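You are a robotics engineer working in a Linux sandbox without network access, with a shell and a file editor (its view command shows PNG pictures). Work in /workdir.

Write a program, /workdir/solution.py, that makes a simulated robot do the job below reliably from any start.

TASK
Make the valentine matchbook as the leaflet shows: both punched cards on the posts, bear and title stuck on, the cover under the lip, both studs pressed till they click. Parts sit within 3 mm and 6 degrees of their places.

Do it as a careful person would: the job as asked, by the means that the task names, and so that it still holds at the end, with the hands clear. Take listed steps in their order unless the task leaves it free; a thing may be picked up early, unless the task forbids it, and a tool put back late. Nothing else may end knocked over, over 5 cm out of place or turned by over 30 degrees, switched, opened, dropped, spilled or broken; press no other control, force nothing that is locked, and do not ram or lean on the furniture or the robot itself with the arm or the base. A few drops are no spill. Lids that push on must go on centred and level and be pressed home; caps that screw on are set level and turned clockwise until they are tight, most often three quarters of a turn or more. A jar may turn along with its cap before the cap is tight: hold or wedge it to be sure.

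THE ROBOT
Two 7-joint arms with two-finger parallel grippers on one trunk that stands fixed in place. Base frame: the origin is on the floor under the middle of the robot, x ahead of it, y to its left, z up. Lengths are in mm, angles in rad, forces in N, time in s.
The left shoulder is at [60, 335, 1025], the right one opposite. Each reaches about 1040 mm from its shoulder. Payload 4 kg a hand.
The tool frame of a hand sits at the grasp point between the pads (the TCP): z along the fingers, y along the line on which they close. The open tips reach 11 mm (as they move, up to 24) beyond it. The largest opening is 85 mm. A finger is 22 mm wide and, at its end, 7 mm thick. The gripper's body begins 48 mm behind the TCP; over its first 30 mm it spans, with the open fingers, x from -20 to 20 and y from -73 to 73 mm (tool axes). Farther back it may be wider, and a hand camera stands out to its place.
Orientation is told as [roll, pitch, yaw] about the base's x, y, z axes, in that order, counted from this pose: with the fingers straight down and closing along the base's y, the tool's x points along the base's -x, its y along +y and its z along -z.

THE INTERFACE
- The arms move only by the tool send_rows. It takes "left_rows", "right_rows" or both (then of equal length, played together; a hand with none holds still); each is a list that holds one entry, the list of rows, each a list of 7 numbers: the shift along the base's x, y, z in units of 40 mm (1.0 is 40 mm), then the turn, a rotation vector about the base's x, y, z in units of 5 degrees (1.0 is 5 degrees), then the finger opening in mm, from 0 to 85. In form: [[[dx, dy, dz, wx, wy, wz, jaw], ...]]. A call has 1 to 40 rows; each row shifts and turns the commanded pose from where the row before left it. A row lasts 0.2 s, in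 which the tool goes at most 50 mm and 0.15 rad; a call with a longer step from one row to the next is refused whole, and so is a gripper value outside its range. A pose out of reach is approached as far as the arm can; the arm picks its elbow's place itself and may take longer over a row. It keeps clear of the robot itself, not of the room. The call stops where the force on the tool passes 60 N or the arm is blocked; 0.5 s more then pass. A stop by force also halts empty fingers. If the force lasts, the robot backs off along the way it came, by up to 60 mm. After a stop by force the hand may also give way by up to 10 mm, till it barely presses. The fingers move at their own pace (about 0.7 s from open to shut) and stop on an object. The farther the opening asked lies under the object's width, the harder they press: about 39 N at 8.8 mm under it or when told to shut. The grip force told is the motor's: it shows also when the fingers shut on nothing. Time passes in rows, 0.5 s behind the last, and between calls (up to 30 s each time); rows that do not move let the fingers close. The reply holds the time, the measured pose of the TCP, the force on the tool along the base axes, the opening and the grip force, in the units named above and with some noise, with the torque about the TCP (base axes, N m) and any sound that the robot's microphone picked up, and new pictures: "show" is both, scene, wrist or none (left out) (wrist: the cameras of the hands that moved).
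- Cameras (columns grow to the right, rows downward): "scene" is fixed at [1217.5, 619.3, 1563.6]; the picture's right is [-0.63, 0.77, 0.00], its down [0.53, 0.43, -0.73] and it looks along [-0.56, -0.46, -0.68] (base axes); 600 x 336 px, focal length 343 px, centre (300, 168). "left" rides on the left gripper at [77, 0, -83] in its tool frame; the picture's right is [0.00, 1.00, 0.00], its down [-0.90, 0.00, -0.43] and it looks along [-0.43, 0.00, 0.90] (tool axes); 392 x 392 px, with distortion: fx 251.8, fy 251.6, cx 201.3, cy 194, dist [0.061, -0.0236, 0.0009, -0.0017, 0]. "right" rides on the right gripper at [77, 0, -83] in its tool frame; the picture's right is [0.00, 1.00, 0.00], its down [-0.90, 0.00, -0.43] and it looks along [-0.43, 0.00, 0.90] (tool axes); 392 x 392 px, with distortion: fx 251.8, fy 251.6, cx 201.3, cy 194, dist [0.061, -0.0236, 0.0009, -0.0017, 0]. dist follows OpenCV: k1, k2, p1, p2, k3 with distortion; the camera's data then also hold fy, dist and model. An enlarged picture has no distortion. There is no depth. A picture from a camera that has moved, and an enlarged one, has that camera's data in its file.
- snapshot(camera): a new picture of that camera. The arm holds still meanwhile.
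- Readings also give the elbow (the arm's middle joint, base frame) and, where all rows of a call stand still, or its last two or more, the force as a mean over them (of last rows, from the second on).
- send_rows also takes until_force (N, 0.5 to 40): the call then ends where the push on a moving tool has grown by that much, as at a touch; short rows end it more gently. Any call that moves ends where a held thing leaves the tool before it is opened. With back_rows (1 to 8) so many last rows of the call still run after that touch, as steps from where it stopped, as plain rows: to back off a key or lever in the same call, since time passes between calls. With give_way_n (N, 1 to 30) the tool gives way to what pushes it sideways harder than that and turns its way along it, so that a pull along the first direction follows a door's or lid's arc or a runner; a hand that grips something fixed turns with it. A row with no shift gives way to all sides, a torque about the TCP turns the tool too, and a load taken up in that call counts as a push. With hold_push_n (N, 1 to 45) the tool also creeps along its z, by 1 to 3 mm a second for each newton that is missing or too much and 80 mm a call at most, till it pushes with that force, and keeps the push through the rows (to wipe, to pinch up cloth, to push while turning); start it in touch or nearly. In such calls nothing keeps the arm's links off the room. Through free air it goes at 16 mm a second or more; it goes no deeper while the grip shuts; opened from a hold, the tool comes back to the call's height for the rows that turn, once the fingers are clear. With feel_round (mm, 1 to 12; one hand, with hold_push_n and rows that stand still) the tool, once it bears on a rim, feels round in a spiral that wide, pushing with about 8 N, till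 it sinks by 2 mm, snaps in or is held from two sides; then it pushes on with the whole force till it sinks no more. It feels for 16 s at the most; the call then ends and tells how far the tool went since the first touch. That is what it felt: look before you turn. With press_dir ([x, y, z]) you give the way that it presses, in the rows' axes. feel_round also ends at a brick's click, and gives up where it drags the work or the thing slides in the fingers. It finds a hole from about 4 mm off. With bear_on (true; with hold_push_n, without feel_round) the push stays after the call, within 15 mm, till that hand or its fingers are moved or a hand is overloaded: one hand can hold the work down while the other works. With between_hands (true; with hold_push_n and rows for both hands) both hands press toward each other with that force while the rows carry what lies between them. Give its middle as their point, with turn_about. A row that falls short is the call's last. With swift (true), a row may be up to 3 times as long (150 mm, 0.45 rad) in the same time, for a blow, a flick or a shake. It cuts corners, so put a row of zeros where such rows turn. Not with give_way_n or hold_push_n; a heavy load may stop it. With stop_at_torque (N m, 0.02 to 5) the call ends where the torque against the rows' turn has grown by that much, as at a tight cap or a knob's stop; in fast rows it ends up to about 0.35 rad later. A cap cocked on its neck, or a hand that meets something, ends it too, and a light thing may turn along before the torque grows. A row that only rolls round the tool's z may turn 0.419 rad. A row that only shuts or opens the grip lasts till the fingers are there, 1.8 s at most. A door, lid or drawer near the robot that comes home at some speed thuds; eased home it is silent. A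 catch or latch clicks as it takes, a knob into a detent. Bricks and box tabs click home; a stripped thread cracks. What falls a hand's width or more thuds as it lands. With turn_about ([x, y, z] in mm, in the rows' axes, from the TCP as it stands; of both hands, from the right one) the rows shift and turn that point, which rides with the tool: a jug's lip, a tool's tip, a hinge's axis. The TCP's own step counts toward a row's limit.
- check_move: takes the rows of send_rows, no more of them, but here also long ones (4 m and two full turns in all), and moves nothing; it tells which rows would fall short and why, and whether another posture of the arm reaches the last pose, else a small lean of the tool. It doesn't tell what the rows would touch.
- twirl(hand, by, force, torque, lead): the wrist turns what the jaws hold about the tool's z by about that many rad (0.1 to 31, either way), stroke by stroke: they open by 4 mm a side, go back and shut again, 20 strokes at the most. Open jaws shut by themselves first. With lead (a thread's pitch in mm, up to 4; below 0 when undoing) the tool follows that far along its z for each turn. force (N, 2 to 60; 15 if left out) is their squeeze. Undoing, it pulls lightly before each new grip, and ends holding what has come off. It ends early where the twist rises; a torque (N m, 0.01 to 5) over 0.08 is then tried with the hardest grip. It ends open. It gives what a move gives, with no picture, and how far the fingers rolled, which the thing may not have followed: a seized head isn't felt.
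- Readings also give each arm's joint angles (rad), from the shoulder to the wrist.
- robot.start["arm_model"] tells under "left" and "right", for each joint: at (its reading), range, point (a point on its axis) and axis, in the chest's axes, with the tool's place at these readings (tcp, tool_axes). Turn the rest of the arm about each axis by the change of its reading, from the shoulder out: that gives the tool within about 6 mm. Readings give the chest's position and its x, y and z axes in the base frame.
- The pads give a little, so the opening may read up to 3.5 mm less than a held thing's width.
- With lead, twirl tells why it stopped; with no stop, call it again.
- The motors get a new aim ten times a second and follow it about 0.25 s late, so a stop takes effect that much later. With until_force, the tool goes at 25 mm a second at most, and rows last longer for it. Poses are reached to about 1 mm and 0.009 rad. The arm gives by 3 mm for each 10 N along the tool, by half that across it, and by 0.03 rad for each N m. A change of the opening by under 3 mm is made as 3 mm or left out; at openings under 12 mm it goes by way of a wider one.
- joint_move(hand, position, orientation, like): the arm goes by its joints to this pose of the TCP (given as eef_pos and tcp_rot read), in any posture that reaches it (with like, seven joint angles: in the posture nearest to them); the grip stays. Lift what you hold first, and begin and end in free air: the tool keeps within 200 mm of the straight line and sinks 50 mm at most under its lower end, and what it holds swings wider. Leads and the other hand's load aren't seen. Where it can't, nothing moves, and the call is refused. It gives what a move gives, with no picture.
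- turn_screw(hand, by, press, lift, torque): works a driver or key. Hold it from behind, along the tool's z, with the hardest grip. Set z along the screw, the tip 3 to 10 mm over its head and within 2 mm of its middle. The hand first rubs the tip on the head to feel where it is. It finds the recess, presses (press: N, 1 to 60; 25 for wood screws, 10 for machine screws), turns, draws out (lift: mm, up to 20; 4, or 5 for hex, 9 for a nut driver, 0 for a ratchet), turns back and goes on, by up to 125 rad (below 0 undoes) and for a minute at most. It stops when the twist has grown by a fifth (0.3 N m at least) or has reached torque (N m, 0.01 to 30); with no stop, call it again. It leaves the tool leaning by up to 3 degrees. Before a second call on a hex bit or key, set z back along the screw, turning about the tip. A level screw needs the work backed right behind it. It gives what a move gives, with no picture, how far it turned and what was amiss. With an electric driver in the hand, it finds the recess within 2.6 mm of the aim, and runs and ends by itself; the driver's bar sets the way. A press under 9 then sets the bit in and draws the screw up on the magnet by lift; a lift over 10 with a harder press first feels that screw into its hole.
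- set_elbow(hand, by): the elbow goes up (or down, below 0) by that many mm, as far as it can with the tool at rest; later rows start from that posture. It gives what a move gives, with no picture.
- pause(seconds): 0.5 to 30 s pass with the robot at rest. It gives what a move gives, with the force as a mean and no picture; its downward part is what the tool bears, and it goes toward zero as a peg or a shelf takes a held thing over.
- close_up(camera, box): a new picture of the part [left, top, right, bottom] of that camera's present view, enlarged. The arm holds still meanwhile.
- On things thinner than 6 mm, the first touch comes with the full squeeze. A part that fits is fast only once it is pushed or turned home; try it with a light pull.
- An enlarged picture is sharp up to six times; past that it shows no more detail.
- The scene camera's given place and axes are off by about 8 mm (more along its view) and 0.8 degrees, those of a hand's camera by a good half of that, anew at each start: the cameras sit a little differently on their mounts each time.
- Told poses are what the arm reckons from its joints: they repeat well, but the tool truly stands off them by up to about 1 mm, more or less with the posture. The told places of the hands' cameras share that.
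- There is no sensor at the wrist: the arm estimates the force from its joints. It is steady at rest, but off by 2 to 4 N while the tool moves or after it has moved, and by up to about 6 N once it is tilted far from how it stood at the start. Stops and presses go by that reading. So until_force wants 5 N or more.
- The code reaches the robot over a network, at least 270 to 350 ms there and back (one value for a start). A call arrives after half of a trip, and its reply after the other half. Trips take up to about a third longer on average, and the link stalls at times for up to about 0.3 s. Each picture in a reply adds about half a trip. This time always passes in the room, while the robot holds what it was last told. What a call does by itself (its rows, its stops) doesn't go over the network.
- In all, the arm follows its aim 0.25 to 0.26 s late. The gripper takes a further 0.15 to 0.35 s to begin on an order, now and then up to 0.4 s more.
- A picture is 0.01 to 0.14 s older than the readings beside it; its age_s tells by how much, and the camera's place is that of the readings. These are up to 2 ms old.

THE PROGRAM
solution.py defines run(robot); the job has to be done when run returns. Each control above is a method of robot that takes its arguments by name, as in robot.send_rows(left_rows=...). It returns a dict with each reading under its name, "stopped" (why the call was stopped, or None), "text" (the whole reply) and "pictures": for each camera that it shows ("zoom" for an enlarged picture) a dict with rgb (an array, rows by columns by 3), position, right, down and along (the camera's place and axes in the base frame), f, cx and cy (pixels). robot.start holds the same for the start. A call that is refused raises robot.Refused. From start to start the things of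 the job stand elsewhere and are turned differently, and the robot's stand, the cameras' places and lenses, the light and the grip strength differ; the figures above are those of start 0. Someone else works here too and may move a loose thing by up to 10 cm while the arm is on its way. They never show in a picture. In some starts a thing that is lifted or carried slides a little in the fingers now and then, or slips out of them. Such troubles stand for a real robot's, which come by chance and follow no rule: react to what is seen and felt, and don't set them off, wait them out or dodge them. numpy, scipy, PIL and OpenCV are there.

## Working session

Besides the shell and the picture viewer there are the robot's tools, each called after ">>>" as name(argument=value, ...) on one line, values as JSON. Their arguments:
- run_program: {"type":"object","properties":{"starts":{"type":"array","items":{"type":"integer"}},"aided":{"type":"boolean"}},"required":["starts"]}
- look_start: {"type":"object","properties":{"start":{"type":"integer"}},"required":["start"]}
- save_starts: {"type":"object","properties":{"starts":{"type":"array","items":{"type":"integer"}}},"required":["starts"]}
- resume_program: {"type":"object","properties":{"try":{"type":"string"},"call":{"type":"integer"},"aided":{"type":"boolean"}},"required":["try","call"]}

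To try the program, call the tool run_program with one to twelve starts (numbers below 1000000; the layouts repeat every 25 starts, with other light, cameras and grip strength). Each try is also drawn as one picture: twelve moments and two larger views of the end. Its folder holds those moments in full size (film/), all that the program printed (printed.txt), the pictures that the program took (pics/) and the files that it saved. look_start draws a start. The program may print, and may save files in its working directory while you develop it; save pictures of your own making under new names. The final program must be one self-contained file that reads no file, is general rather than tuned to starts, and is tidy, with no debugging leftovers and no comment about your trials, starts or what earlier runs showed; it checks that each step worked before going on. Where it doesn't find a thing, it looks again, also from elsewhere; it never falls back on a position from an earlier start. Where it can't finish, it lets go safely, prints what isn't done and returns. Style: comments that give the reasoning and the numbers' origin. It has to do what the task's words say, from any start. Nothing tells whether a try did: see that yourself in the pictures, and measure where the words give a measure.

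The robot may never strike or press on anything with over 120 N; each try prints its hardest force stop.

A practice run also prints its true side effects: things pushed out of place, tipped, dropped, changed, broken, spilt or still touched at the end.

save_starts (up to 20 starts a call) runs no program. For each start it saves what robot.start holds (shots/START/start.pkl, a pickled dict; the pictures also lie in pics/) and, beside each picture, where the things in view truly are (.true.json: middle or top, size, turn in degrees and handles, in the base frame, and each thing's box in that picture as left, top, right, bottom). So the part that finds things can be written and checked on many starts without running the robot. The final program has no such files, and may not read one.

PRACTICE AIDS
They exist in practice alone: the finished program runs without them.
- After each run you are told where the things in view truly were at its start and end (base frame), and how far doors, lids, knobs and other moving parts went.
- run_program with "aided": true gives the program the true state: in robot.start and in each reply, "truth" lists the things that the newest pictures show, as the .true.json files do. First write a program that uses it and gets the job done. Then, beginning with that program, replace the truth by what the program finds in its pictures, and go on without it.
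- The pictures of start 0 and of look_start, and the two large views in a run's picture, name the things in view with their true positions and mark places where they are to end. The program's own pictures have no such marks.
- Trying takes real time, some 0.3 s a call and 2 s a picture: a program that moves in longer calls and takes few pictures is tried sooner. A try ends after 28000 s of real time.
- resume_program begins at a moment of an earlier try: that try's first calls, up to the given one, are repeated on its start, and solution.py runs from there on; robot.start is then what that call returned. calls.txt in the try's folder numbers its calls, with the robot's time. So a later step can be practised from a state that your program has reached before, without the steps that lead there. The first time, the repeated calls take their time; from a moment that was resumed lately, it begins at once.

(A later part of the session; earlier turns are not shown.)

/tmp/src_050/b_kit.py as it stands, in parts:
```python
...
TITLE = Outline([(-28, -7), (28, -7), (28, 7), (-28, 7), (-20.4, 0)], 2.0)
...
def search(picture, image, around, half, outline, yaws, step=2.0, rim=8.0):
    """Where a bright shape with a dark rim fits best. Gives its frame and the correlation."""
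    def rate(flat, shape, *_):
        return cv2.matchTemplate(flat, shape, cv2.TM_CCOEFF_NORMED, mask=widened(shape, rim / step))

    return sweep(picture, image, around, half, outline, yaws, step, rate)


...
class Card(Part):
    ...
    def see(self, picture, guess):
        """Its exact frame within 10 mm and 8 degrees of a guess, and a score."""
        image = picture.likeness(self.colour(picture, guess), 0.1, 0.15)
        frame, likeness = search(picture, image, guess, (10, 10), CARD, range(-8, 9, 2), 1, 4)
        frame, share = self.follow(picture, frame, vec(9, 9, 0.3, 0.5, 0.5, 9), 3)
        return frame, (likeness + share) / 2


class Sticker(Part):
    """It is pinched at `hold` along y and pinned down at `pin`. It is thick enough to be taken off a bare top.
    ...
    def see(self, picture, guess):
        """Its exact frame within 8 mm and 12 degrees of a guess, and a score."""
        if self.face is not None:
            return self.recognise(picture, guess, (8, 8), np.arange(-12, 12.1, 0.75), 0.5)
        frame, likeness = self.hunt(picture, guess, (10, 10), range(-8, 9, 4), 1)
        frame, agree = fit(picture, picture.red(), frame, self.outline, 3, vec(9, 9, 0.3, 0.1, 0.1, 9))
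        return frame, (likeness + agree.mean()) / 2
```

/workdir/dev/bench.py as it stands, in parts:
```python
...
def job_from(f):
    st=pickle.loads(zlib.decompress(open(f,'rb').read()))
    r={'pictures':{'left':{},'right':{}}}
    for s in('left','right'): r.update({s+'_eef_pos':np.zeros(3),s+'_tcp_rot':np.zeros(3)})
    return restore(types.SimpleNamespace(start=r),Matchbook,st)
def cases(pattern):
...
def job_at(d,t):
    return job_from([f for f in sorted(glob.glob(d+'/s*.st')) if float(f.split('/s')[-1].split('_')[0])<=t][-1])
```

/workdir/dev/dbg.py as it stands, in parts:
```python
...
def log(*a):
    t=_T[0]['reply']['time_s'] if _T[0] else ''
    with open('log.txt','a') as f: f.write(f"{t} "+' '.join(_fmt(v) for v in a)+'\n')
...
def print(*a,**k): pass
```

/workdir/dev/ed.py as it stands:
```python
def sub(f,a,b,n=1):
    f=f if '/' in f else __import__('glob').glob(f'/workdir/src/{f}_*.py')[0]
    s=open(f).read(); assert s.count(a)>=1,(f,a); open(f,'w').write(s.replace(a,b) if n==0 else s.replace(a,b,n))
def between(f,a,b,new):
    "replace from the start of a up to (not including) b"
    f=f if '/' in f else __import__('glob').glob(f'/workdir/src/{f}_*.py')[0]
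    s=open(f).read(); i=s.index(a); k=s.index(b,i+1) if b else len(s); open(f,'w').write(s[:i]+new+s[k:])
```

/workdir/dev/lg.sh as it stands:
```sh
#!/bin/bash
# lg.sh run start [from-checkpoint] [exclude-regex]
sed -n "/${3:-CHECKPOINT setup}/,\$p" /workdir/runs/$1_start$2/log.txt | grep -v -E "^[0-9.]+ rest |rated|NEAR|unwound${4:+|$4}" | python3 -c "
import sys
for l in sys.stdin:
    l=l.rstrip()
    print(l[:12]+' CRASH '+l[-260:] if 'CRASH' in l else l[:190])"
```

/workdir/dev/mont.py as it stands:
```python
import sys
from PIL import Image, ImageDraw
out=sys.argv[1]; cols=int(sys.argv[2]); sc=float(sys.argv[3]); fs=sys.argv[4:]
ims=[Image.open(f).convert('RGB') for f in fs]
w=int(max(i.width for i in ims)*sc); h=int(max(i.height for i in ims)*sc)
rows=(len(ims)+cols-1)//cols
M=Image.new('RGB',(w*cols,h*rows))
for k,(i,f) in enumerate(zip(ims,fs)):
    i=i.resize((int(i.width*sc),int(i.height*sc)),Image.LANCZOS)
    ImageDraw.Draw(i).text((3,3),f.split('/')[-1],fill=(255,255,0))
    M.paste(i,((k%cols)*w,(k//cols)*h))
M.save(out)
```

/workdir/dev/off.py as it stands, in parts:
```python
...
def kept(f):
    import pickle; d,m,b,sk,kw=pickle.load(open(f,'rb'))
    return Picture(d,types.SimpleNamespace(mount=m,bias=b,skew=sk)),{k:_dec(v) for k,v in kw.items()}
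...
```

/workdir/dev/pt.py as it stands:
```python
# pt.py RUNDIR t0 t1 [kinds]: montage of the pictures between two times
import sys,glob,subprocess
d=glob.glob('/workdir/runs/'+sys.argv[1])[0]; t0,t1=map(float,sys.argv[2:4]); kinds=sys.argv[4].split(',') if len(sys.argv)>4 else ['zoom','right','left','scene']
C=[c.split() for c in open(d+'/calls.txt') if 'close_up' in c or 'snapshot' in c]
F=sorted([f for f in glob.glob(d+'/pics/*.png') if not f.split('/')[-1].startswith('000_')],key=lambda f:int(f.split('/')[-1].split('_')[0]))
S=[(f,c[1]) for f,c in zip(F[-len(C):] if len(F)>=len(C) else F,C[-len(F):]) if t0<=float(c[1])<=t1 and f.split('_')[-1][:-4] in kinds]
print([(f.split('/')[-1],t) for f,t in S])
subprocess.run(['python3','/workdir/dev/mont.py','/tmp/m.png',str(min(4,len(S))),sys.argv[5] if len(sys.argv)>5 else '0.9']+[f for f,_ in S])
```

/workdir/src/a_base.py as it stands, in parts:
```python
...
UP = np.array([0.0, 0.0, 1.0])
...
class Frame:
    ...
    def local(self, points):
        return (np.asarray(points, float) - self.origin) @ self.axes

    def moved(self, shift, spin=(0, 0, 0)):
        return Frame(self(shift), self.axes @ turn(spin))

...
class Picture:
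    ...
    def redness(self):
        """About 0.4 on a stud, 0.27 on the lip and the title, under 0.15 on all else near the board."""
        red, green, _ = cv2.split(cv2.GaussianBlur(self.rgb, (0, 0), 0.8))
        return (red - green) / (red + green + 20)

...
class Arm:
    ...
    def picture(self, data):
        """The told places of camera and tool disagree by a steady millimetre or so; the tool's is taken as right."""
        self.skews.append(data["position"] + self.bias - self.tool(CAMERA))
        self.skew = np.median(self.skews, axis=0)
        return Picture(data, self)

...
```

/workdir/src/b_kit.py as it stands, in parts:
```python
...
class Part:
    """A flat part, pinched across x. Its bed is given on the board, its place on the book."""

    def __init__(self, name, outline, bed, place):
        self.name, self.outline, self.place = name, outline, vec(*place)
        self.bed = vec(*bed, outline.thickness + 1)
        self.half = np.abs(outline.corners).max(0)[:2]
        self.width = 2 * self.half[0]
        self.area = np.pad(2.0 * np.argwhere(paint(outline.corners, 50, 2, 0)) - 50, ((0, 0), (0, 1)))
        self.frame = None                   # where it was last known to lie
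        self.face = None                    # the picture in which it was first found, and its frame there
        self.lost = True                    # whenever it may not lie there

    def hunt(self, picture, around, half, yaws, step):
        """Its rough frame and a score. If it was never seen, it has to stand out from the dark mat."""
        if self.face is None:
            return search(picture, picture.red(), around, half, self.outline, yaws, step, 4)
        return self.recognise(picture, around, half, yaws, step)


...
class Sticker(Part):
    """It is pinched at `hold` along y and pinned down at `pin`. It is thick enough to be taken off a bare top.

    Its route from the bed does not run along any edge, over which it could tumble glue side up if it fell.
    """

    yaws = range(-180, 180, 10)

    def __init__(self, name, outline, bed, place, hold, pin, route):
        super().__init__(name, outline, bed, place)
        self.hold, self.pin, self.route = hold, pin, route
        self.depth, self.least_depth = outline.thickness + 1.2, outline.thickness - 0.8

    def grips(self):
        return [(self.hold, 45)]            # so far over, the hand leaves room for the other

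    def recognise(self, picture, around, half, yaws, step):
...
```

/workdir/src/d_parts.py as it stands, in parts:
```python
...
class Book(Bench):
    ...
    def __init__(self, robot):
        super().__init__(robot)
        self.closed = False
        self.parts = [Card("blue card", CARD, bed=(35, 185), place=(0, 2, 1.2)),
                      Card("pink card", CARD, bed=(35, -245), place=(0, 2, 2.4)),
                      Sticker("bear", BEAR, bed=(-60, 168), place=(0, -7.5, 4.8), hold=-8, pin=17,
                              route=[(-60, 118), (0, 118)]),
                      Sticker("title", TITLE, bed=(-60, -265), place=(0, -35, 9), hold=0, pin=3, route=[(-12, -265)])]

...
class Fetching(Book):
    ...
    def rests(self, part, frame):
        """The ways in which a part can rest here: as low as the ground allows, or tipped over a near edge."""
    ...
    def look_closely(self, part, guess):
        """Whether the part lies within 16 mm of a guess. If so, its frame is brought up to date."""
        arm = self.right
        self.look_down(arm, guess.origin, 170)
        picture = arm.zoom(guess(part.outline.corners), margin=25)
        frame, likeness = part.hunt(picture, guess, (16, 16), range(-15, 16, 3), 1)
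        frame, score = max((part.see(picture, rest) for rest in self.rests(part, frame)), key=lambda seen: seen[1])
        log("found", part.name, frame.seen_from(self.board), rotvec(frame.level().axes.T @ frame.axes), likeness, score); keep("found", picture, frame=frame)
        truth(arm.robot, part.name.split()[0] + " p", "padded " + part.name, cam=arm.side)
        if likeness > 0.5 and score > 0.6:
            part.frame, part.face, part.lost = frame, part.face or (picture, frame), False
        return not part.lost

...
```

View /tmp/m.png

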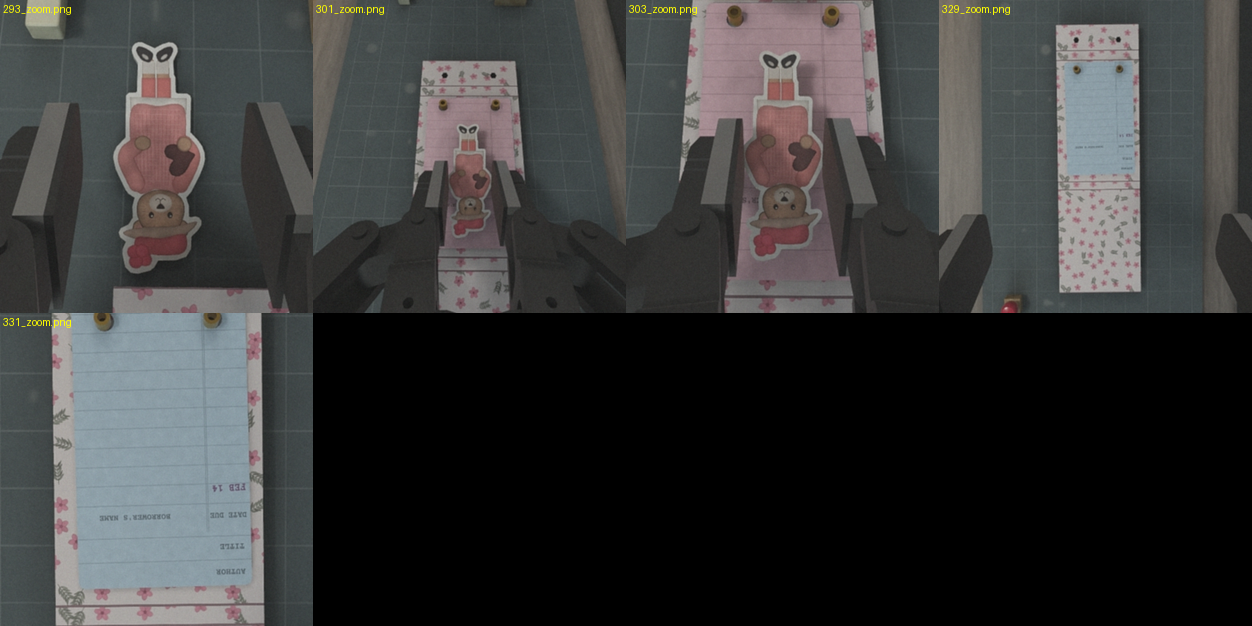

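```bash
cd /workdir; dev/lg.sh 054 62 'CHECKPOINT bear' | head -34; dev/lg.sh 054 64 'CHECKPOINT bear' | head -30;  python3 dev/pt.py 054_start62 790 915 zoom,scene 0.8; cp /tmp/m.png /tmp/m1.png; python3 dev/pt.py 054_start64 700 780 zoom,scene 0.8
```

```text
734.5 CHECKPOINT bear
734.5    TRUE bear sticker:[691, -37, 773] y180.0 t0 | blue card:[690, -28, 770] y180.0 t0 | pink card:[690, -29, 771] y180.0 t0
734.5 book <[0.74, 0.99, 0.16] y0.00 t0.0> 111
734.5 card <[-0.31, -0.91, -0.06] y0.06 t0.3> [0.33, -0.02, 0.06] 0.78
734.5 misplaced pink card <[-0.31, -0.91, -0.06] y0.06 t0.3>
745.5 strays [-74.04, -266.77, -2.0]
768.2 book <[0.65, 1.56, -0.02] y-0.01 t0.1> 165
820.2 cover held [-0.11, 5.38, 4.02] [-3.0, -0.8, 10.9]
820.2    HINGE cover down spine 87.0 cover 94.1 foot 0.9 lip -0.0 | [690.0, -30.0, 768.0] y180.0 t0
820.2 CHECKPOINT cover
824.9 book <[0.56, 0.41, -0.27] y-0.29 t0.0> 83
824.9 cover check 0.09
867.7 lip held [-20.63, 43.38, 6.14] [1.4, 0.8, 5.8]
867.7    HINGE lip down spine 87.6 cover 93.5 foot 119.5 lip 46.4 | [691.0, -30.0, 768.0] y180.0 t0
872.0 CHECKPOINT folded
875.9 see stud [0.36, 0.26, 0.0] [-0.0, 0.0, -0.0] 0.03
889.8 TROUBLE forced drop stud1 0.62
889.8    TRUE red press stud:[616, -190, 770] y5.0 t0 | red press stud:[713, -118, 775] y-41.0 t90
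894.6 see stud [0.37, 0.29, 0.0] [-0.0, -0.0, -0.0] 0.05
911.9 held stud [-0.31, 0.12, -0.0] 0.47
911.9    TRUE red press stud:[709, -12, 789] y5.0 t0 | red press stud:[713, -119, 775] y-41.0 t90
911.9 socket [17.5, 39.7, 6.6] 0.08
911.9 TROUBLE a post's mouth is not to be seen
911.9    TRUE red press stud:[709, -12, 789] y5.0 t0 | red press stud:[713, -119, 775] y-41.0 t90
930.6 strays [-72.33, -159.54, -2.0] [31.87, -84.78, -2.0]
941.2 stud [-74.61, -159.45, 4.3] [-0.0, -0.0, 1.0] error 0.14 ground -7.66
949.1 strays [31.8, -85.16, -2.0] [-71.9, -266.08, -2.0]
953.2 see stud [-0.11, 0.42, 0.0] [-0.0, 0.0, 0.0] 0.05
970.5 held stud [0.31, 0.49, -0.0] 0.31
970.5    TRUE red press stud:[709, -11, 789] y7.0 t1 | red press stud:[713, -119, 775] y-41.0 t90
970.5 socket [17.9, 38.5, 6.6] 0.09
970.5 TROUBLE a post's mouth is not to be seen
970.5    TRUE red press stud:[709, -11, 789] y7.0 t1 | red press stud:[713, -119, 775] y-41.0 t90
989.2 strays [-72.07, -159.59, -2.0] [32.13, -84.85, -2.0]
564.3 CHECKPOINT bear
564.3    TRUE bear sticker:[692, -139, 773] y179.0 t0 | blue card:[691, -128, 770] y-180.0 t0 | pink card:[692, -128, 771] y-180.0 t0
564.3 book <[2.11, 0.04, 0.01] y-0.11 t0.0> 111
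564.3 card <[0.75, 0.12, 0.12] y0.03 t1.7> [1.66, 0.02, 0.03] 0.90
564.3 misplaced pink card <[0.75, 0.12, 0.12] y0.03 t1.7>
575.5 strays [-47.13, -267.55, -2.0]
611.2 book <[1.17, 0.79, 0.06] y-0.09 t0.0> 170
661.3 cover held [-0.45, 4.8, 4.43] [-2.0, -0.5, 12.0]
661.3    HINGE cover down spine 87.0 cover 94.1 foot 0.2 lip 0.0 | [691.0, -129.0, 768.0] y180.0 t0
661.3 CHECKPOINT cover
665.6 book <[1.75, 0.94, -0.05] y-0.12 t0.0> 78
665.6 cover check 0.09
708.9 lip held [-21.32, 42.5, 5.04] [-0.6, -1.2, 7.7]
708.9    HINGE lip down spine 87.7 cover 93.5 foot 90.1 lip 95.5 | [692.0, -129.0, 768.0] y180.0 t0
712.9 CHECKPOINT folded
717.0 see stud [-0.22, 0.87, 0.0] [-0.0, 0.0, -0.0] 0.08
732.5 TROUBLE forced drop stud1 0.97
732.5    TRUE red press stud:[616, -290, 770] y4.0 t0 | red press stud:[716, -106, 781] y-50.0 t43
737.9 see stud [0.17, 0.88, 0.0] [-0.0, 0.0, -0.0] 0.09
755.2 held stud [0.52, 0.09, 0.0] 0.36
755.2    TRUE red press stud:[710, -111, 791] y4.0 t0 | red press stud:[713, -105, 780] y-59.0 t45
755.2 socket [19.8, 44.4, 6.6] 0.14
755.2 lip check 0.28
761.0 over socket [1.45, -0.69, 6.91]
766.5 entered [2.43, -0.15, 5.36] [-0.5, -1.3, 17.5]
775.0 held stud [-0.29, -0.04, -0.0] 0.47
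775.0    TRUE red press stud:[711, -111, 790] y4.0 t0 | red press stud:[719, -81, 781] y-56.0 t55
775.0 socket [19.2, 48.4, 6.6] 0.07
775.0 TROUBLE a post's mouth is not to be seen
775.0    TRUE red press stud:[711, -111, 790] y4.0 t0 | red press stud:[719, -81, 781] y-56.0 t55
[('469_scene.png', '820.6'), ('471_zoom.png', '825.3'), ('490_scene.png', '868.1'), ('494_zoom.png', '876.3'), ('501_scene.png', '890.1'), ('504_zoom.png', '895.0'), ('513_zoom.png', '912.3'), ('515_scene.png', '913.3')]
[('403_scene.png', '709.2'), ('407_zoom.png', '717.4'), ('414_scene.png', '732.9'), ('417_zoom.png', '738.3'), ('426_zoom.png', '755.5'), ('440_zoom.png', '775.4'), ('442_scene.png', '776.5')]
```

View /tmp/m1.png

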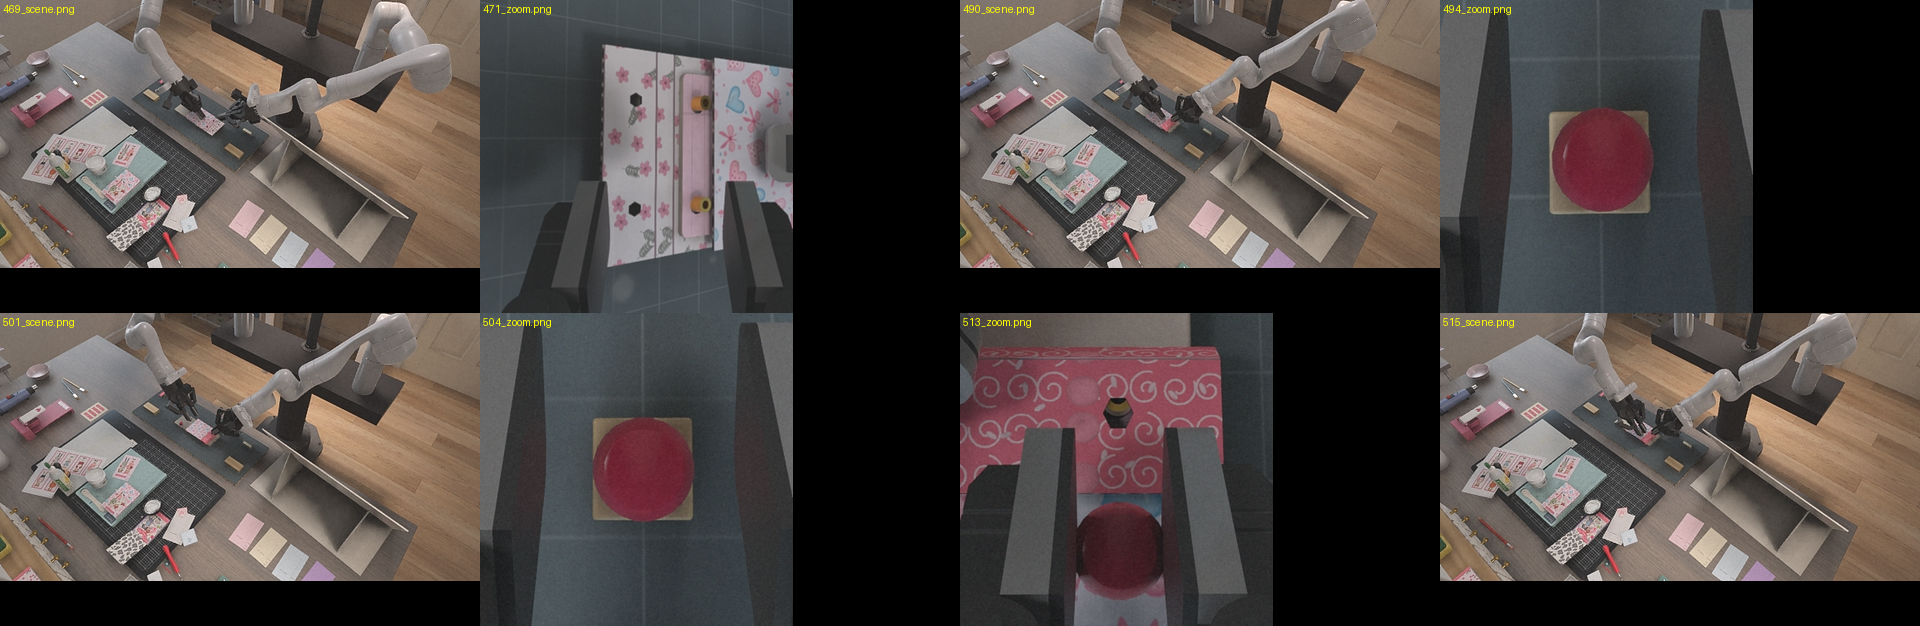

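View /tmp/m.png

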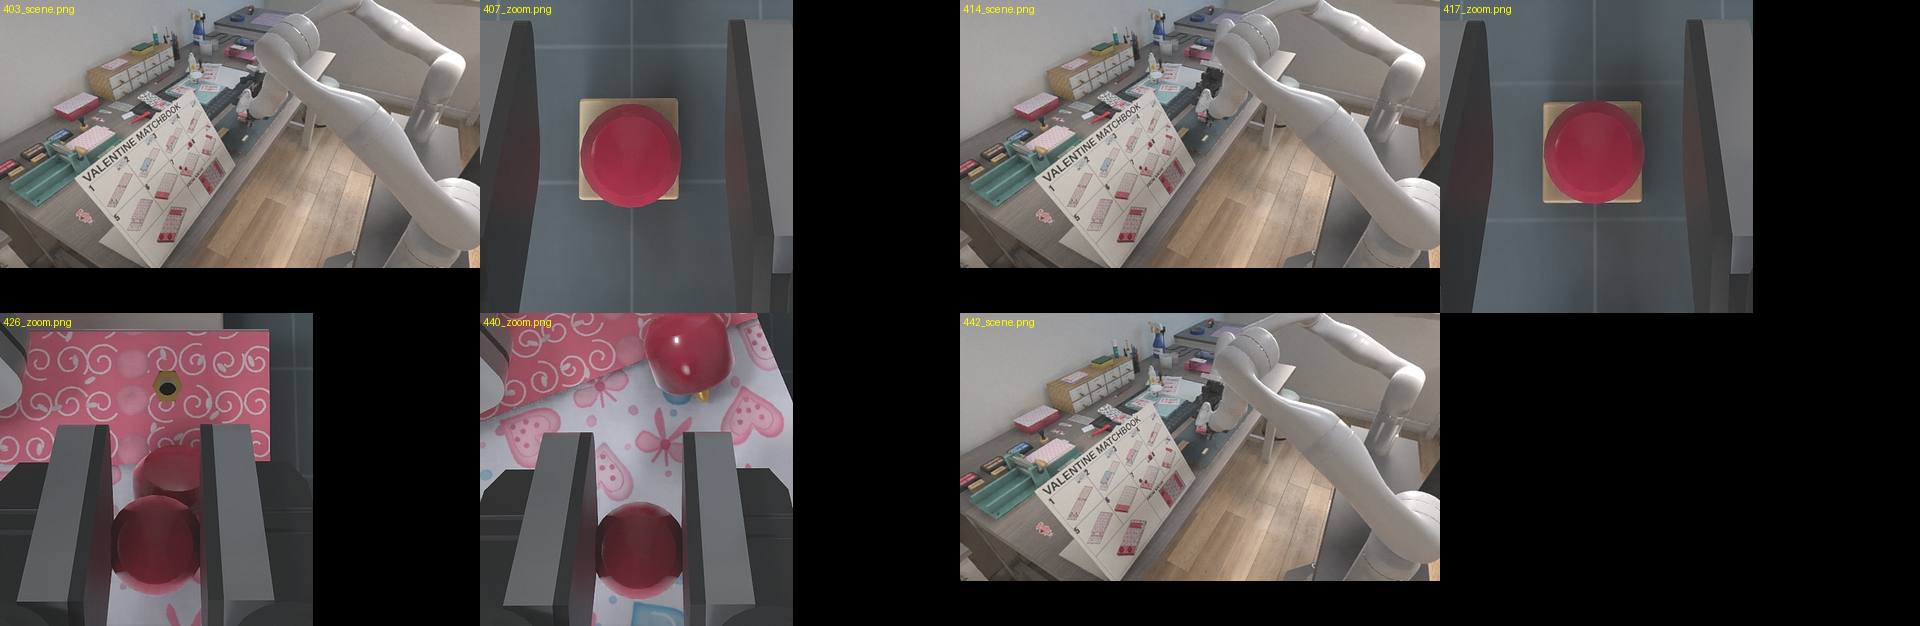

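```bash
cd /workdir; for r in runs/04[2-9]* runs/05[14]*; do [ -f $r/log.txt ] && grep -E "lip held|HINGE lip down" $r/log.txt | tr '\n' ' ' | sed -E 's/[0-9.]+ +HINGE lip down//' | cut -c1-150 | awk -v r=$(basename $r) 'NF{print r,$0}'; done | sort -k19 -n | awk '{$2="";print}' | cut -c1-135
```

```text
043_start0  lip held [-21.63, 42.8, 5.18] [-2.9, 1.2, 6.8] spine 87.6 cover 93.6 foot 89.1 lip 93.4 | [640.0, -29.0, 768.0] y-180.0 t0
043_start12  lip held [-21.85, 43.03, 5.93] [-2.9, 3.3, 5.2] spine 87.6 cover 93.6 foot 73.0 lip 107.3 | [691.0, -30.0, 768.0] y180.0 t
043_start5  lip held [-21.87, 43.23, 5.14] [0.2, 2.8, 8.0] spine 87.9 cover 93.3 foot 68.0 lip 111.0 | [640.0, -80.0, 768.0] y-180.0 t0
043_start7  lip held [-21.34, 43.99, 5.71] [-0.8, 2.1, 4.7] spine 88.1 cover 93.1 foot 75.5 lip 105.2 | [691.0, -80.0, 768.0] y180.0 t0
047_start26  lip held [-21.12, 44.49, 5.13] [4.1, -0.8, 4.3] spine 87.4 cover 93.9 foot 90.0 lip 95.8 | [641.0, -30.0, 768.0] y-180.0 t
047_start27  lip held [-21.5, 42.9, 4.79] [-1.1, 0.4, 5.0] spine 89.0 cover 92.2 foot 91.1 lip 94.6 | [691.0, -30.0, 768.0] y180.0 t0
047_start29  lip held [-21.58, 43.37, 5.71] [0.6, -0.7, 2.7] spine 88.5 cover 92.6 foot 91.5 lip 91.2 | [688.0, -80.0, 768.0] y-180.0 t
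047_start33  lip held [-21.06, 43.9, 5.11] [-0.9, 1.6, 8.0] spine 89.1 cover 92.2 foot 89.9 lip 95.9 | [642.0, 20.0, 768.0] y180.0 t0
047_start34  lip held [-21.86, 43.34, 5.63] [-3.6, -0.9, 7.0] spine 86.6 cover 94.5 foot 86.8 lip 95.2 | [691.0, -30.0, 768.0] y-180.0 
047_start35  lip held [-21.41, 43.05, 4.86] [-0.8, -2.4, 5.5] spine 88.6 cover 92.7 foot 90.4 lip 95.5 | [639.0, -31.0, 768.0] y180.0 t
047_start36  lip held [-22.48, 43.11, 5.58] [-0.3, 1.0, 5.7] spine 87.8 cover 93.3 foot 86.9 lip 95.1 | [691.0, -79.0, 768.0] y-180.0 t
047_start43  lip held [-21.77, 43.71, 5.57] [3.6, -1.7, 4.2] spine 88.6 cover 92.5 foot 88.8 lip 93.6 | [638.0, 20.0, 768.0] y-180.0 t0
049_start12  lip held [-22.07, 43.33, 5.4] [-4.7, 3.6, 5.7] spine 90.3 cover 90.8 foot 94.0 lip 88.7 | [691.0, -30.0, 768.0] y-180.0 t0
049_start19  lip held [-20.83, 45.05, 1.93] [0.2, 5.1, 4.0] spine 37.4 cover 138.2 foot 1.4 lip -0.1 | [690.0, 74.0, 768.0] y180.0 t0
049_start2  lip held [-21.63, 43.26, 5.45] [-1.0, -1.1, 6.3] spine 87.4 cover 93.7 foot 93.9 lip 88.7 | [692.0, -29.0, 768.0] y179.0 t0
049_start5  lip held [-21.61, 43.92, 5.27] [-1.1, 1.0, 6.7] spine 85.9 cover 95.3 foot 98.6 lip 83.7 | [640.0, -79.0, 768.0] y180.0 t0
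051_start50  lip held [-20.86, 43.76, 5.55] [-4.6, -1.8, 8.2] spine 86.8 cover 94.3 foot 85.0 lip 96.8 | [639.0, -28.0, 768.0] y179.0 t
051_start51  lip held [-21.21, 44.05, 4.98] [-0.8, -1.6, 7.7] spine 88.6 cover 92.6 foot 89.9 lip 95.9 | [641.0, -30.0, 768.0] y179.0 t
051_start52  lip held [-21.46, 43.18, 5.41] [-1.0, 0.4, 9.3] spine 88.0 cover 93.2 foot 97.5 lip 84.9 | [690.0, -30.0, 768.0] y-180.0 t
051_start53  lip held [-21.53, 42.96, 5.43] [-1.5, 0.8, 8.2] spine 90.4 cover 90.8 foot 92.0 lip 90.7 | [691.0, 21.0, 768.0] y180.0 t0
051_start54  lip held [-20.87, 43.6, 4.36] [-1.8, -2.0, 8.6] spine 89.4 cover 92.0 foot 90.7 lip 95.5 | [691.0, -80.0, 768.0] y180.0 t0
051_start55  lip held [-20.89, 43.84, 5.74] [-3.0, 1.7, 7.3] spine 87.6 cover 93.5 foot 87.5 lip 94.6 | [640.0, -80.0, 768.0] y180.0 t0
051_start56  lip held [-21.09, 43.98, 5.05] [-0.8, 4.7, 6.7] spine 88.8 cover 92.5 foot 90.3 lip 95.6 | [691.0, -28.0, 768.0] y180.0 t0
051_start57  lip held [-22.06, 42.92, 5.46] [-1.1, 2.8, 4.3] spine 88.8 cover 92.4 foot 94.2 lip 88.5 | [692.0, -78.0, 768.0] y180.0 t0
051_start58  lip held [-21.71, 43.75, 5.3] [-4.7, -0.4, 7.3] spine 89.7 cover 91.5 foot 87.8 lip 94.3 | [642.0, 21.0, 768.0] y179.0 t0
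051_start59  lip held [-22.32, 43.98, 4.89] [-3.6, -2.1, 5.6] spine 88.0 cover 93.2 foot 89.9 lip 95.7 | [690.0, -30.0, 768.0] y-180.0 
051_start60  lip held [-21.91, 43.59, 5.63] [-0.7, -1.8, 6.6] spine 89.3 cover 91.9 foot 95.7 lip 86.9 | [643.0, -30.0, 768.0] y180.0 t
051_start61  lip held [-21.45, 43.43, 5.4] [0.9, 3.0, 8.3] spine 89.1 cover 92.0 foot 96.6 lip 85.9 | [690.0, -80.0, 768.0] y180.0 t0
054_start62  lip held [-20.63, 43.38, 6.14] [1.4, 0.8, 5.8] spine 87.6 cover 93.5 foot 119.5 lip 46.4 | [691.0, -30.0, 768.0] y180.0 t0
054_start63  lip held [-22.25, 43.35, 5.36] [-3.4, 2.3, 6.2] spine 86.8 cover 94.4 foot 85.2 lip 96.7 | [641.0, -31.0, 768.0] y-180.0 t
054_start64  lip held [-21.32, 42.5, 5.04] [-0.6, -1.2, 7.7] spine 87.7 cover 93.5 foot 90.1 lip 95.5 | [692.0, -129.0, 768.0] y180.0 t
054_start65  lip held [-21.37, 43.49, 5.4] [0.5, -0.4, 5.2] spine 89.9 cover 91.3 foot 86.2 lip 95.8 | [641.0, 22.0, 768.0] y-179.0 t0
054_start66  lip held [-21.48, 43.36, 5.75] [0.8, -4.1, 4.1] spine 87.2 cover 94.0 foot 97.0 lip 85.4 | [590.0, -29.0, 768.0] y180.0 t0
054_start67  lip held [-21.49, 43.4, 5.26] [-4.7, -0.5, 7.2] spine 86.9 cover 94.3 foot 88.7 lip 93.7 | [641.0, -29.0, 768.0] y180.0 t0
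054_start69  lip held [-21.95, 43.28, 5.71] [-2.3, -0.1, 6.9] spine 87.7 cover 93.5 foot 93.2 lip 89.5 | [691.0, 71.0, 768.0] y-180.0 t
```

```bash
cd /workdir; dev/lg.sh 054 63 'CHECKPOINT stud2' 'book|TRUE wrap' | head -22; dev/lg.sh 054 67 'forced drop title 0.76' 'book|TRUE wrap' | head -22;  python3 dev/pt.py 054_start63 985 1035 zoom 0.8; cp /tmp/m.png /tmp/m1.png; python3 dev/pt.py 054_start67 1081 1123 zoom 0.8
```

```text
966.6 CHECKPOINT stud2
968.7 misplaced title <[-59.05, -228.72, -5.79] y0.90 t0.0>
973.3 locate title <[-59.8, -264.12, 3.21] y0.01 t0.0> 0.92
982.0 gripped right [0.0, 0.0, 0.0] 3.20 56.00 18.10 [0.04, 0.18, 0.02] [1.7, 0.1, 2.3]
985.5 TROUBLE forced drop title 0.05
985.5    TRUE bear sticker:[642, -39, 773] y178.0 t0 | blue card:[643, -30, 770] y179.0 t0 | title sticker:[598, -296, 770] y-179.0 t24
999.9 found title <[-42.04, -265.97, 1.82] y0.56 t23.2> [-0.95, 23.2, 0.2] 0.30 0.97
999.9    TRUE title sticker:[598, -296, 770] y-179.0 t24
1017.8 spotted title [44.0, 180.0] 0.58 [-4.0, 58.0] 0.61 [-108.0, -154.0] 0.55 [-44.0, -266.0] 0.78
1021.1 found title <[-42.0, -266.0, 2.2] y0.81 t21.8> [0.3, 21.8, -0.06] 0.48 0.89
1021.1    TRUE title sticker:[598, -296, 770] y-179.0 t24
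1028.9 found title <[3.27, 55.58, 1.0] y-1.50 t0.0> [0.0, 0.0, 0.0] 0.25 0.20
1028.9    TRUE title sticker:[598, -296, 770] y-179.0 t24
1034.6 found title <[43.0, 180.0, 3.0] y-90.75 t0.0> [0.0, 0.0, -0.0] 0.30 0.22
1034.6    TRUE title sticker:[598, -296, 770] y-179.0 t24
1034.6 TROUBLE the title is nowhere to be seen
1034.6    TRUE bear sticker:[642, -39, 773] y178.0 t0 | blue card:[643, -30, 770] y179.0 t0 | title sticker:[598, -296, 770] y-179.0 t24
1050.6 found title <[-42.5, -265.99, 2.01] y0.56 t23.2> [-0.95, 23.2, 0.2] 0.30 0.92
1050.6    TRUE title sticker:[598, -296, 770] y-179.0 t24
1069.6 spotted title [44.0, 180.0] 0.58 [-4.0, 58.0] 0.61 [-108.0, -142.0] 0.56 [-44.0, -266.0] 0.78
1072.6 found title <[-42.46, -266.0, 2.39] y0.81 t21.8> [0.3, 21.8, -0.06] 0.49 0.92
1072.6    TRUE title sticker:[598, -296, 770] y-179.0 t24
1081.3 TROUBLE forced drop title 0.76
1081.3    TRUE title sticker:[638, -65, 777] y179.0 t1
1094.0 found title <[2.5, -109.5, 1.0] y0.75 t0.0> [0.0, 0.0, 0.0] 0.22 0.16
1094.0    TRUE title sticker:[638, -65, 777] y179.0 t1
1109.2 spotted title [-106.0, 100.0] 0.61 [-108.0, 36.0] 0.61 [-108.0, -152.0] 0.63 [-108.0, -252.0] 0.62
1112.9 found title <[-99.68, -142.31, -9.0] y89.25 t0.0> [0.0, 0.0, -0.0] 0.20 0.16
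1112.9    TRUE title sticker:[638, -65, 777] y179.0 t1
1117.3 found title <[-116.0, -259.5, -17.0] y89.25 t0.0> [0.0, 0.0, -0.0] 0.27 0.21
1117.3    TRUE title sticker:[638, -65, 777] y179.0 t1
1122.7 found title <[-99.18, 39.62, -9.0] y93.00 t0.0> [0.0, 0.0, 0.0] 0.19 0.16
1122.7    TRUE title sticker:[638, -65, 777] y179.0 t1
1122.7 TROUBLE the title is nowhere to be seen
1122.7    TRUE title sticker:[638, -65, 777] y179.0 t1
1138.4 found title <[2.5, -109.5, 1.0] y0.75 t0.0> [0.0, 0.0, 0.0] 0.22 0.16
1138.4    TRUE title sticker:[638, -65, 777] y179.0 t1
1153.5 spotted title [44.0, 180.0] 0.61 [-108.0, 42.0] 0.61 [-108.0, -178.0] 0.63 [-108.0, -266.0] 0.63
1157.2 found title <[-92.68, -159.53, -9.0] y94.50 t0.0> [0.0, 0.0, -0.0] 0.21 0.17
1157.2    TRUE title sticker:[638, -65, 777] y179.0 t1
1161.2 found title <[-116.5, -263.0, -17.0] y89.25 t0.0> [0.0, 0.0, -0.0] 0.25 0.21
1161.2    TRUE title sticker:[638, -65, 777] y179.0 t1
1166.5 found title <[-112.74, 54.0, -14.16] y84.38 t33.7> [-33.51, -3.63, -1.09] 0.20 0.16
1166.5    TRUE title sticker:[638, -65, 777] y179.0 t1
[('560_zoom.png', '992.3'), ('564_zoom.png', '995.3'), ('567_zoom.png', '1000.2'), ('578_zoom.png', '1021.4'), ('581_zoom.png', '1029.2'), ('584_zoom.png', '1035.0')]
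[('606_zoom.png', '1086.9'), ('610_zoom.png', '1089.9'), ('613_zoom.png', '1094.4'), ('624_zoom.png', '1113.2'), ('627_zoom.png', '1117.7')]
```

View /tmp/m1.png

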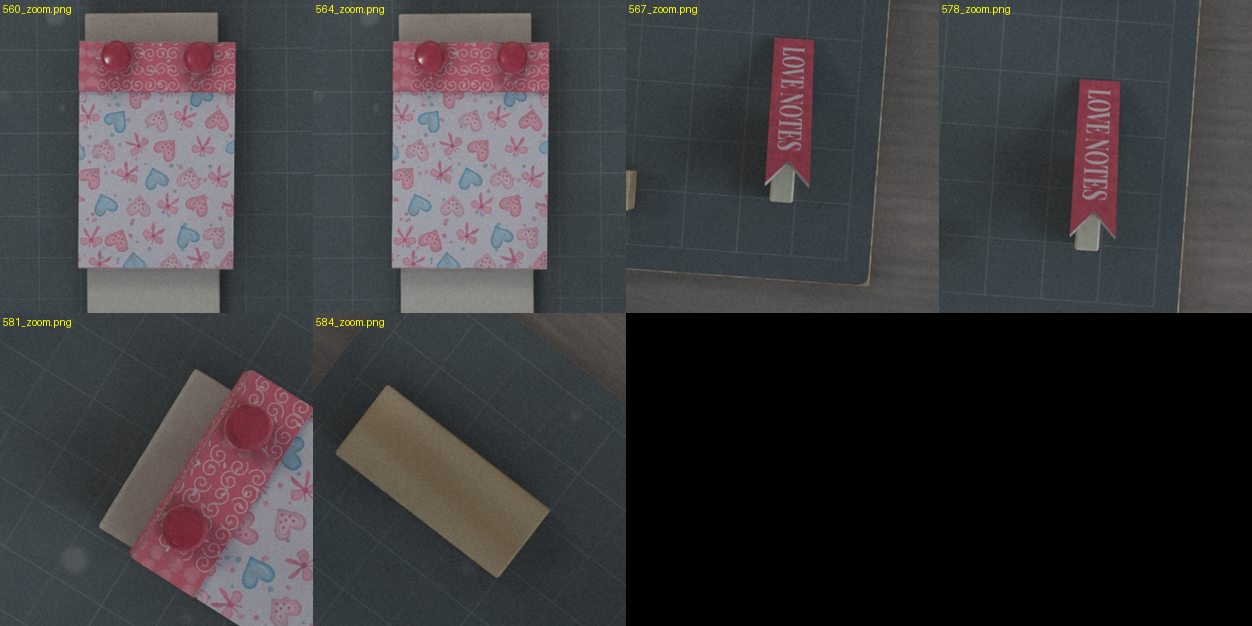

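View /tmp/m.png

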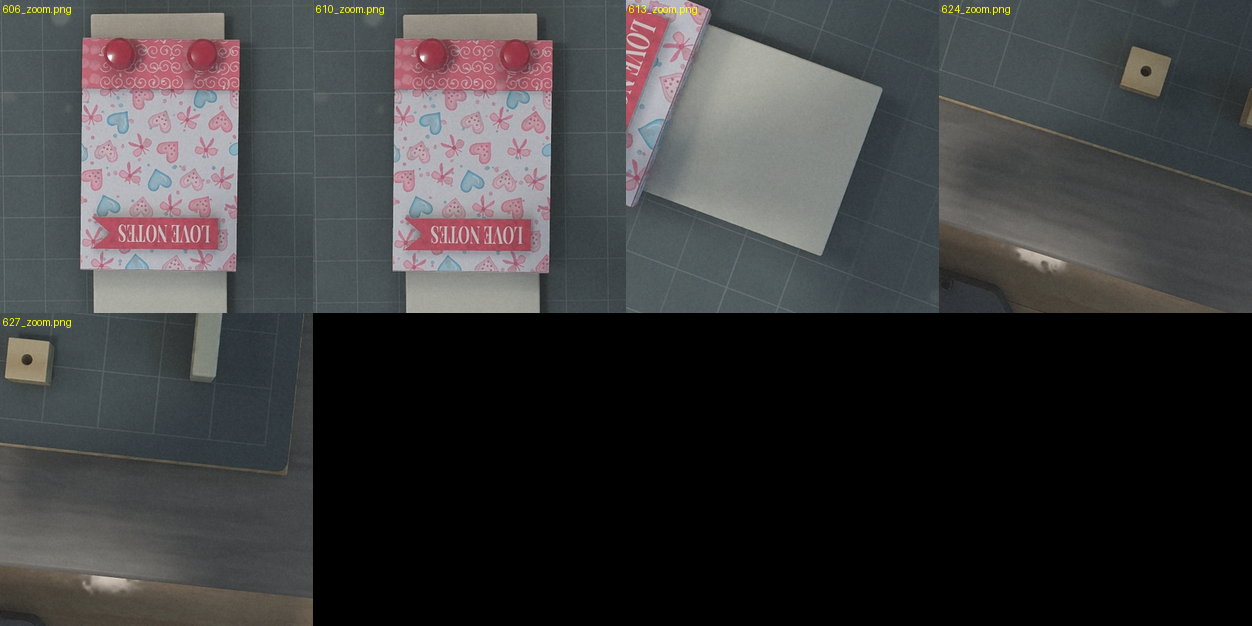

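```bash
cd /workdir; cat dev/t_hunt.py; cat dev/off.py; python3 - <<'P'
import sys; sys.path.insert(0,'dev')
from ed import *
# title hunt
open('src/b_kit.py','a').write('''

class Title(Sticker):
    def hunt(self, picture, around, half, yaws, step):
        """As a red bar: its fine print is only recognised once its height and slope are known."""
        return search(picture, picture.redness(), around, half, self.outline, yaws, step, 4)
''')
sub('d','Sticker("title", TITLE','Title("title", TITLE')
sub('d','''        frame, score = max((part.see(picture, rest) for rest in self.rests(part, frame)), key=lambda seen: seen[1])
''','''        frame, score = max((part.see(picture, rest) for spin in part.spins
                            for rest in self.rests(part, frame.moved((0, 0, 0), spin * UP))), key=lambda seen: seen[1])
''')
P
grep -n "yaws" src/b_kit.py | head
```

```text
exec(open('/workdir/dev/off.py').read())
import time,sys
_log=log; log=lambda *a:None
for d in ['044_start3','044_start7','044_start10']:
    d='/workdir/runs/'+d; L=open(d+'/log.txt').read().split('\n')
    st=json.loads(open(d+'/state.jsonl').readline()); board=_dec(st['job']['board'])
    calls={l.split()[1]:int(l.split()[0]) for l in open(d+'/calls.txt') if l[0].isdigit()}
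    j=fake(board.origin,Matchbook); j.board=j.book=board
    for p in j.parts: p.frame=board.moved(p.bed)
    P={p.name:p for p in j.parts}
    for i,l in enumerate(L):
        m=re.match(r'([\d.]+) locate (.*?) <(\[.*?\]) y(\S+)',l)
        if m and P[m.group(2)].face is None:
            side='left' if 'gripped left' in ' '.join(L[i:i+3]) else 'right'
            a={k:_dec(v) for k,v in st[side].items()}
            k=sum(1 for c in open(d+'/calls.txt') if 'close_up' in c and float(c.split()[1])<=float(m.group(1))); f=sorted(glob.glob(d+'/pics/*_zoom.png'),key=lambda f:int(f.split('/')[-1].split('_')[0]))[k]
            P[m.group(2)].face=(load(f,a['mount'],a['bias'],a['skew']),board.moved(eval(m.group(3)),float(m.group(4))*UP))
    seen=set(); tr={}
    for l in L:
        for n,c,y,t in re.findall(r'(blue card|pink card|bear) ?(?:sticker)?:(\[.*?\]) y(\S+) t(\d+)',l): tr[n]=(np.array(eval(c))-board.origin,t)
        m=re.match(r'([\d.]+) spotted (.*?) (-?\d+) ',l)
        if m:
            p=P[m.group(2)]; key=(p.name,m.group(3),tuple(tr[p.name][0].round()))
            if key in seen: continue
            seen.add(key)
            pic,_=kept(d+f'/k{float(m.group(1)):06.1f}_tile.pkl'); t0=time.time()
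            fr,sc=p.hunt(pic,board.moved((-15,int(m.group(3)),-2)),(120,90),range(-180,180,10),2)
            e=np.linalg.norm((fr.origin-board.origin-tr[p.name][0])[:2])
            inside=abs(tr[p.name][0][1]-int(m.group(3)))<90
            print(p.name[:4],f"{'HIT' if e<12 else 'MISS' if inside else 'none'} y{fr.yaw:.0f} {sc:.2f} t{tr[p.name][1]}",end=' | ' if len(seen)%6 else '\n')
    print(time.time()-t0)
import glob,json,re,os,types
for _f in sorted(glob.glob('/workdir/src/*.py')): exec(compile(open(_f).read(),_f,'exec'))
exec(open('/workdir/dev/dbg.py').read())
def log(*a): print(*[_fmt(v) for v in a])
def load(f,mount=np.zeros(6),bias=np.zeros(3),skew=np.zeros(3)):
    f=f.replace('.png','').replace('.json','')
    j=json.load(open(f+'.json')); p={k:(np.array(v,float) if isinstance(v,list) else v) for k,v in j.items()}
    p['rgb']=cv2.imread(f+'.png')[:,:,::-1].copy()
    return Picture(p,types.SimpleNamespace(mount=np.array(mount,float),bias=np.array(bias,float),skew=np.array(skew,float)))
def ortho(p,frame,hx,hy,step):
    g=plane_grid(frame,hx,hy,step)
    return np.nan_to_num(np.stack([p.sample(p.rgb[...,k],g) for k in range(3)],-1)).astype(np.uint8)
def save(f,im): cv2.imwrite(f,np.ascontiguousarray(np.asarray(im)[:,:,::-1]))
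def mounts(d):
    return [np.array(eval(re.search(r'mount (\[.*?\])',l).group(1))) for l in open(d+'/log.txt') if ' mount ' in l]
def draw(p,pts,col=(0,255,0),im=None,k=2):
    im=cv2.resize(p.rgb.astype(np.uint8),None,fx=k,fy=k,interpolation=cv2.INTER_CUBIC) if im is None else im
    for u in p.pixels(np.atleast_2d(pts)): cv2.circle(im,(int((u[0]*k-.5)*16),int((u[1]*k-.5)*16)),16,col,-1,cv2.LINE_AA,4)
    return im
def kept(f):
    import pickle; d,m,b,sk,kw=pickle.load(open(f,'rb'))
    return Picture(d,types.SimpleNamespace(mount=m,bias=b,skew=sk)),{k:_dec(v) for k,v in kw.items()}
def fake(board,cls=None):
    r={'pictures':{'left':{},'right':{}}}
    for s in('left','right'): r.update({s+'_eef_pos':np.zeros(3),s+'_tcp_rot':np.zeros(3)})
    j=(cls or Studs)(types.SimpleNamespace(start=r)); j.board=j.book=Frame(board); return j
91:def sweep(picture, image, around, half, outline, yaws, step, rate):
92:    """Try a shape at all places and yaws on a plane. Gives the frame that `rate` scores best, and that score."""
96:    for yaw in yaws:
109:def search(picture, image, around, half, outline, yaws, step=2.0, rim=8.0):
114:    return sweep(picture, image, around, half, outline, yaws, step, rate)
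130:    def hunt(self, picture, around, half, yaws, step):
133:            return search(picture, picture.red(), around, half, self.outline, yaws, step, 4)
134:        return self.recognise(picture, around, half, yaws, step)
138:    yaws = range(-90, 90, 10)               # its outline is the same both ways round; a fall does not turn it that far
149:    def recognise(self, picture, around, half, yaws, step):
```

```bash
cd /workdir; python3 - <<'P'
import sys; sys.path.insert(0,'dev')
from ed import *
sub('d','''        frame, score = max((part.see(picture, rest) for spin in part.spins
                            for rest in self.rests(part, frame.moved((0, 0, 0), spin * UP))), key=lambda seen: seen[1])
''','''        frame, score = max((part.see(picture, rest) for rest in self.rests(part, frame)), key=lambda seen: seen[1])
''')
sub('b','''    yaws = range(-90, 90, 10)               # its outline is the same both ways round; a fall does not turn it that far
''','')
sub('b','''    yaws = range(-180, 180, 10)

''','')
sub('b','''    """A flat part, pinched across x. Its bed is given on the board, its place on the book."""

''','''    """A flat part, pinched across x. Its bed is given on the board, its place on the book."""

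    yaws = range(-90, 90, 10)               # most outlines are the same both ways round; a fall does not turn it that far

''')
P
cat > /tmp/t.py <<'P'
exec(open('/workdir/dev/bench.py').read())
for d,t,name,c,yaw,tiles,fo,st in cases('054_*'):
    if name!='title': continue
    j=job_from(st); p=j.parts[3]; out=[]
    for f,y in zip(tiles,(200,60,-90,-240)):
        pic,_=kept(f); fr,s=p.hunt(pic,j.board.moved((-10,y,-2)),(130,100),p.yaws,2)
        out.append(f"{'HIT' if np.linalg.norm((fr.origin-c)[:2])<12 else 'no'} {j.board.local(fr.origin)[:2].round()} {s:.2f}")
    print(d[-7:],t,j.board.local(c).round(),out)
_l=log; log=lambda *a:None
for d in sorted(glob.glob('/workdir/runs/05[14]_*')):
    L=open(d+'/log.txt').read().split('\n')
    seen=set()
    for l in L:
        m=re.match(r'([\d.]+) found title <(\[.*?\]) y(\S+) .* (\S+) (\S+)$',l)
        if not m or m.group(2)[:4] in seen: continue
        seen.add(m.group(2)[:4])
        t=float(m.group(1)); j=job_at(d,t); p=j.parts[3]; pic,kw=kept(f'{d}/k{t:06.1f}_found.pkl')
        g=j.board.moved((*j.board.local(kw['frame'].origin)[:2]+(3,-2),-2 if p.face else 3))
        fr,lk=p.hunt(pic,g,(16,16),range(-15,16,3),1)
        fr,sc=max((p.see(pic,r) for r in j.rests(p,fr)),key=lambda s:s[1])
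        print(d[-7:],t,'old',m.group(2),m.group(4),m.group(5),'new',j.board.local(fr.origin).round(1),f'{lk:.2f} {sc:.2f}')
P
python3 /tmp/t.py
```

```text
(no output)
```

```bash
cd /workdir; ls -d runs/054*| head -2; ls runs/054_start63 | head -30 | tr '\n' ' '; python3 /tmp/t.py; echo rc $?; tail -3 dev/dbg.py; head -c 600 /tmp/t.py
```

```text
runs/054_start62
runs/054_start63
calls.txt film film.png k0112.2_found.pkl k0115.4_found.pkl k0120.5_found.pkl k0123.7_found.pkl k0470.4_found.pkl k0476.3_tile.pkl k0479.3_tile.pkl k0482.7_tile.pkl k0486.1_tile.pkl k0490.7_found.pkl k0734.3_peer.pkl k0940.0_peer.pkl k0999.9_found.pkl k1007.8_tile.pkl k1011.1_tile.pkl k1014.5_tile.pkl k1017.8_tile.pkl k1021.1_found.pkl k1028.9_found.pkl k1034.6_found.pkl k1050.6_found.pkl k1059.4_tile.pkl k1062.6_tile.pkl k1066.2_tile.pkl k1069.6_tile.pkl k1072.6_found.pkl k1080.5_found.pkl rc 0
    pickle.dump((picture.data,picture.arm.mount,picture.arm.bias,picture.arm.skew,{k:_enc(v) for k,v in kw.items()}),open(f'k{t:06.1f}_{tag}.pkl','wb'))
VERBOSE=False
def print(*a,**k): pass
exec(open('/workdir/dev/bench.py').read())
for d,t,name,c,yaw,tiles,fo,st in cases('054_*'):
    if name!='title': continue
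    j=job_from(st); p=j.parts[3]; out=[]
    for f,y in zip(tiles,(200,60,-90,-240)):
        pic,_=kept(f); fr,s=p.hunt(pic,j.board.moved((-10,y,-2)),(130,100),p.yaws,2)
        out.append(f"{'HIT' if np.linalg.norm((fr.origin-c)[:2])<12 else 'no'} {j.board.local(fr.origin)[:2].round()} {s:.2f}")
    print(d[-7:],t,j.board.local(c).round(),out)
_l=log; log=lambda *a:None
for d in sorted(glob.glob('/workdir/runs/05[14]_*')):
    L=open(d+'/log.txt').read().split('\n')
   
```

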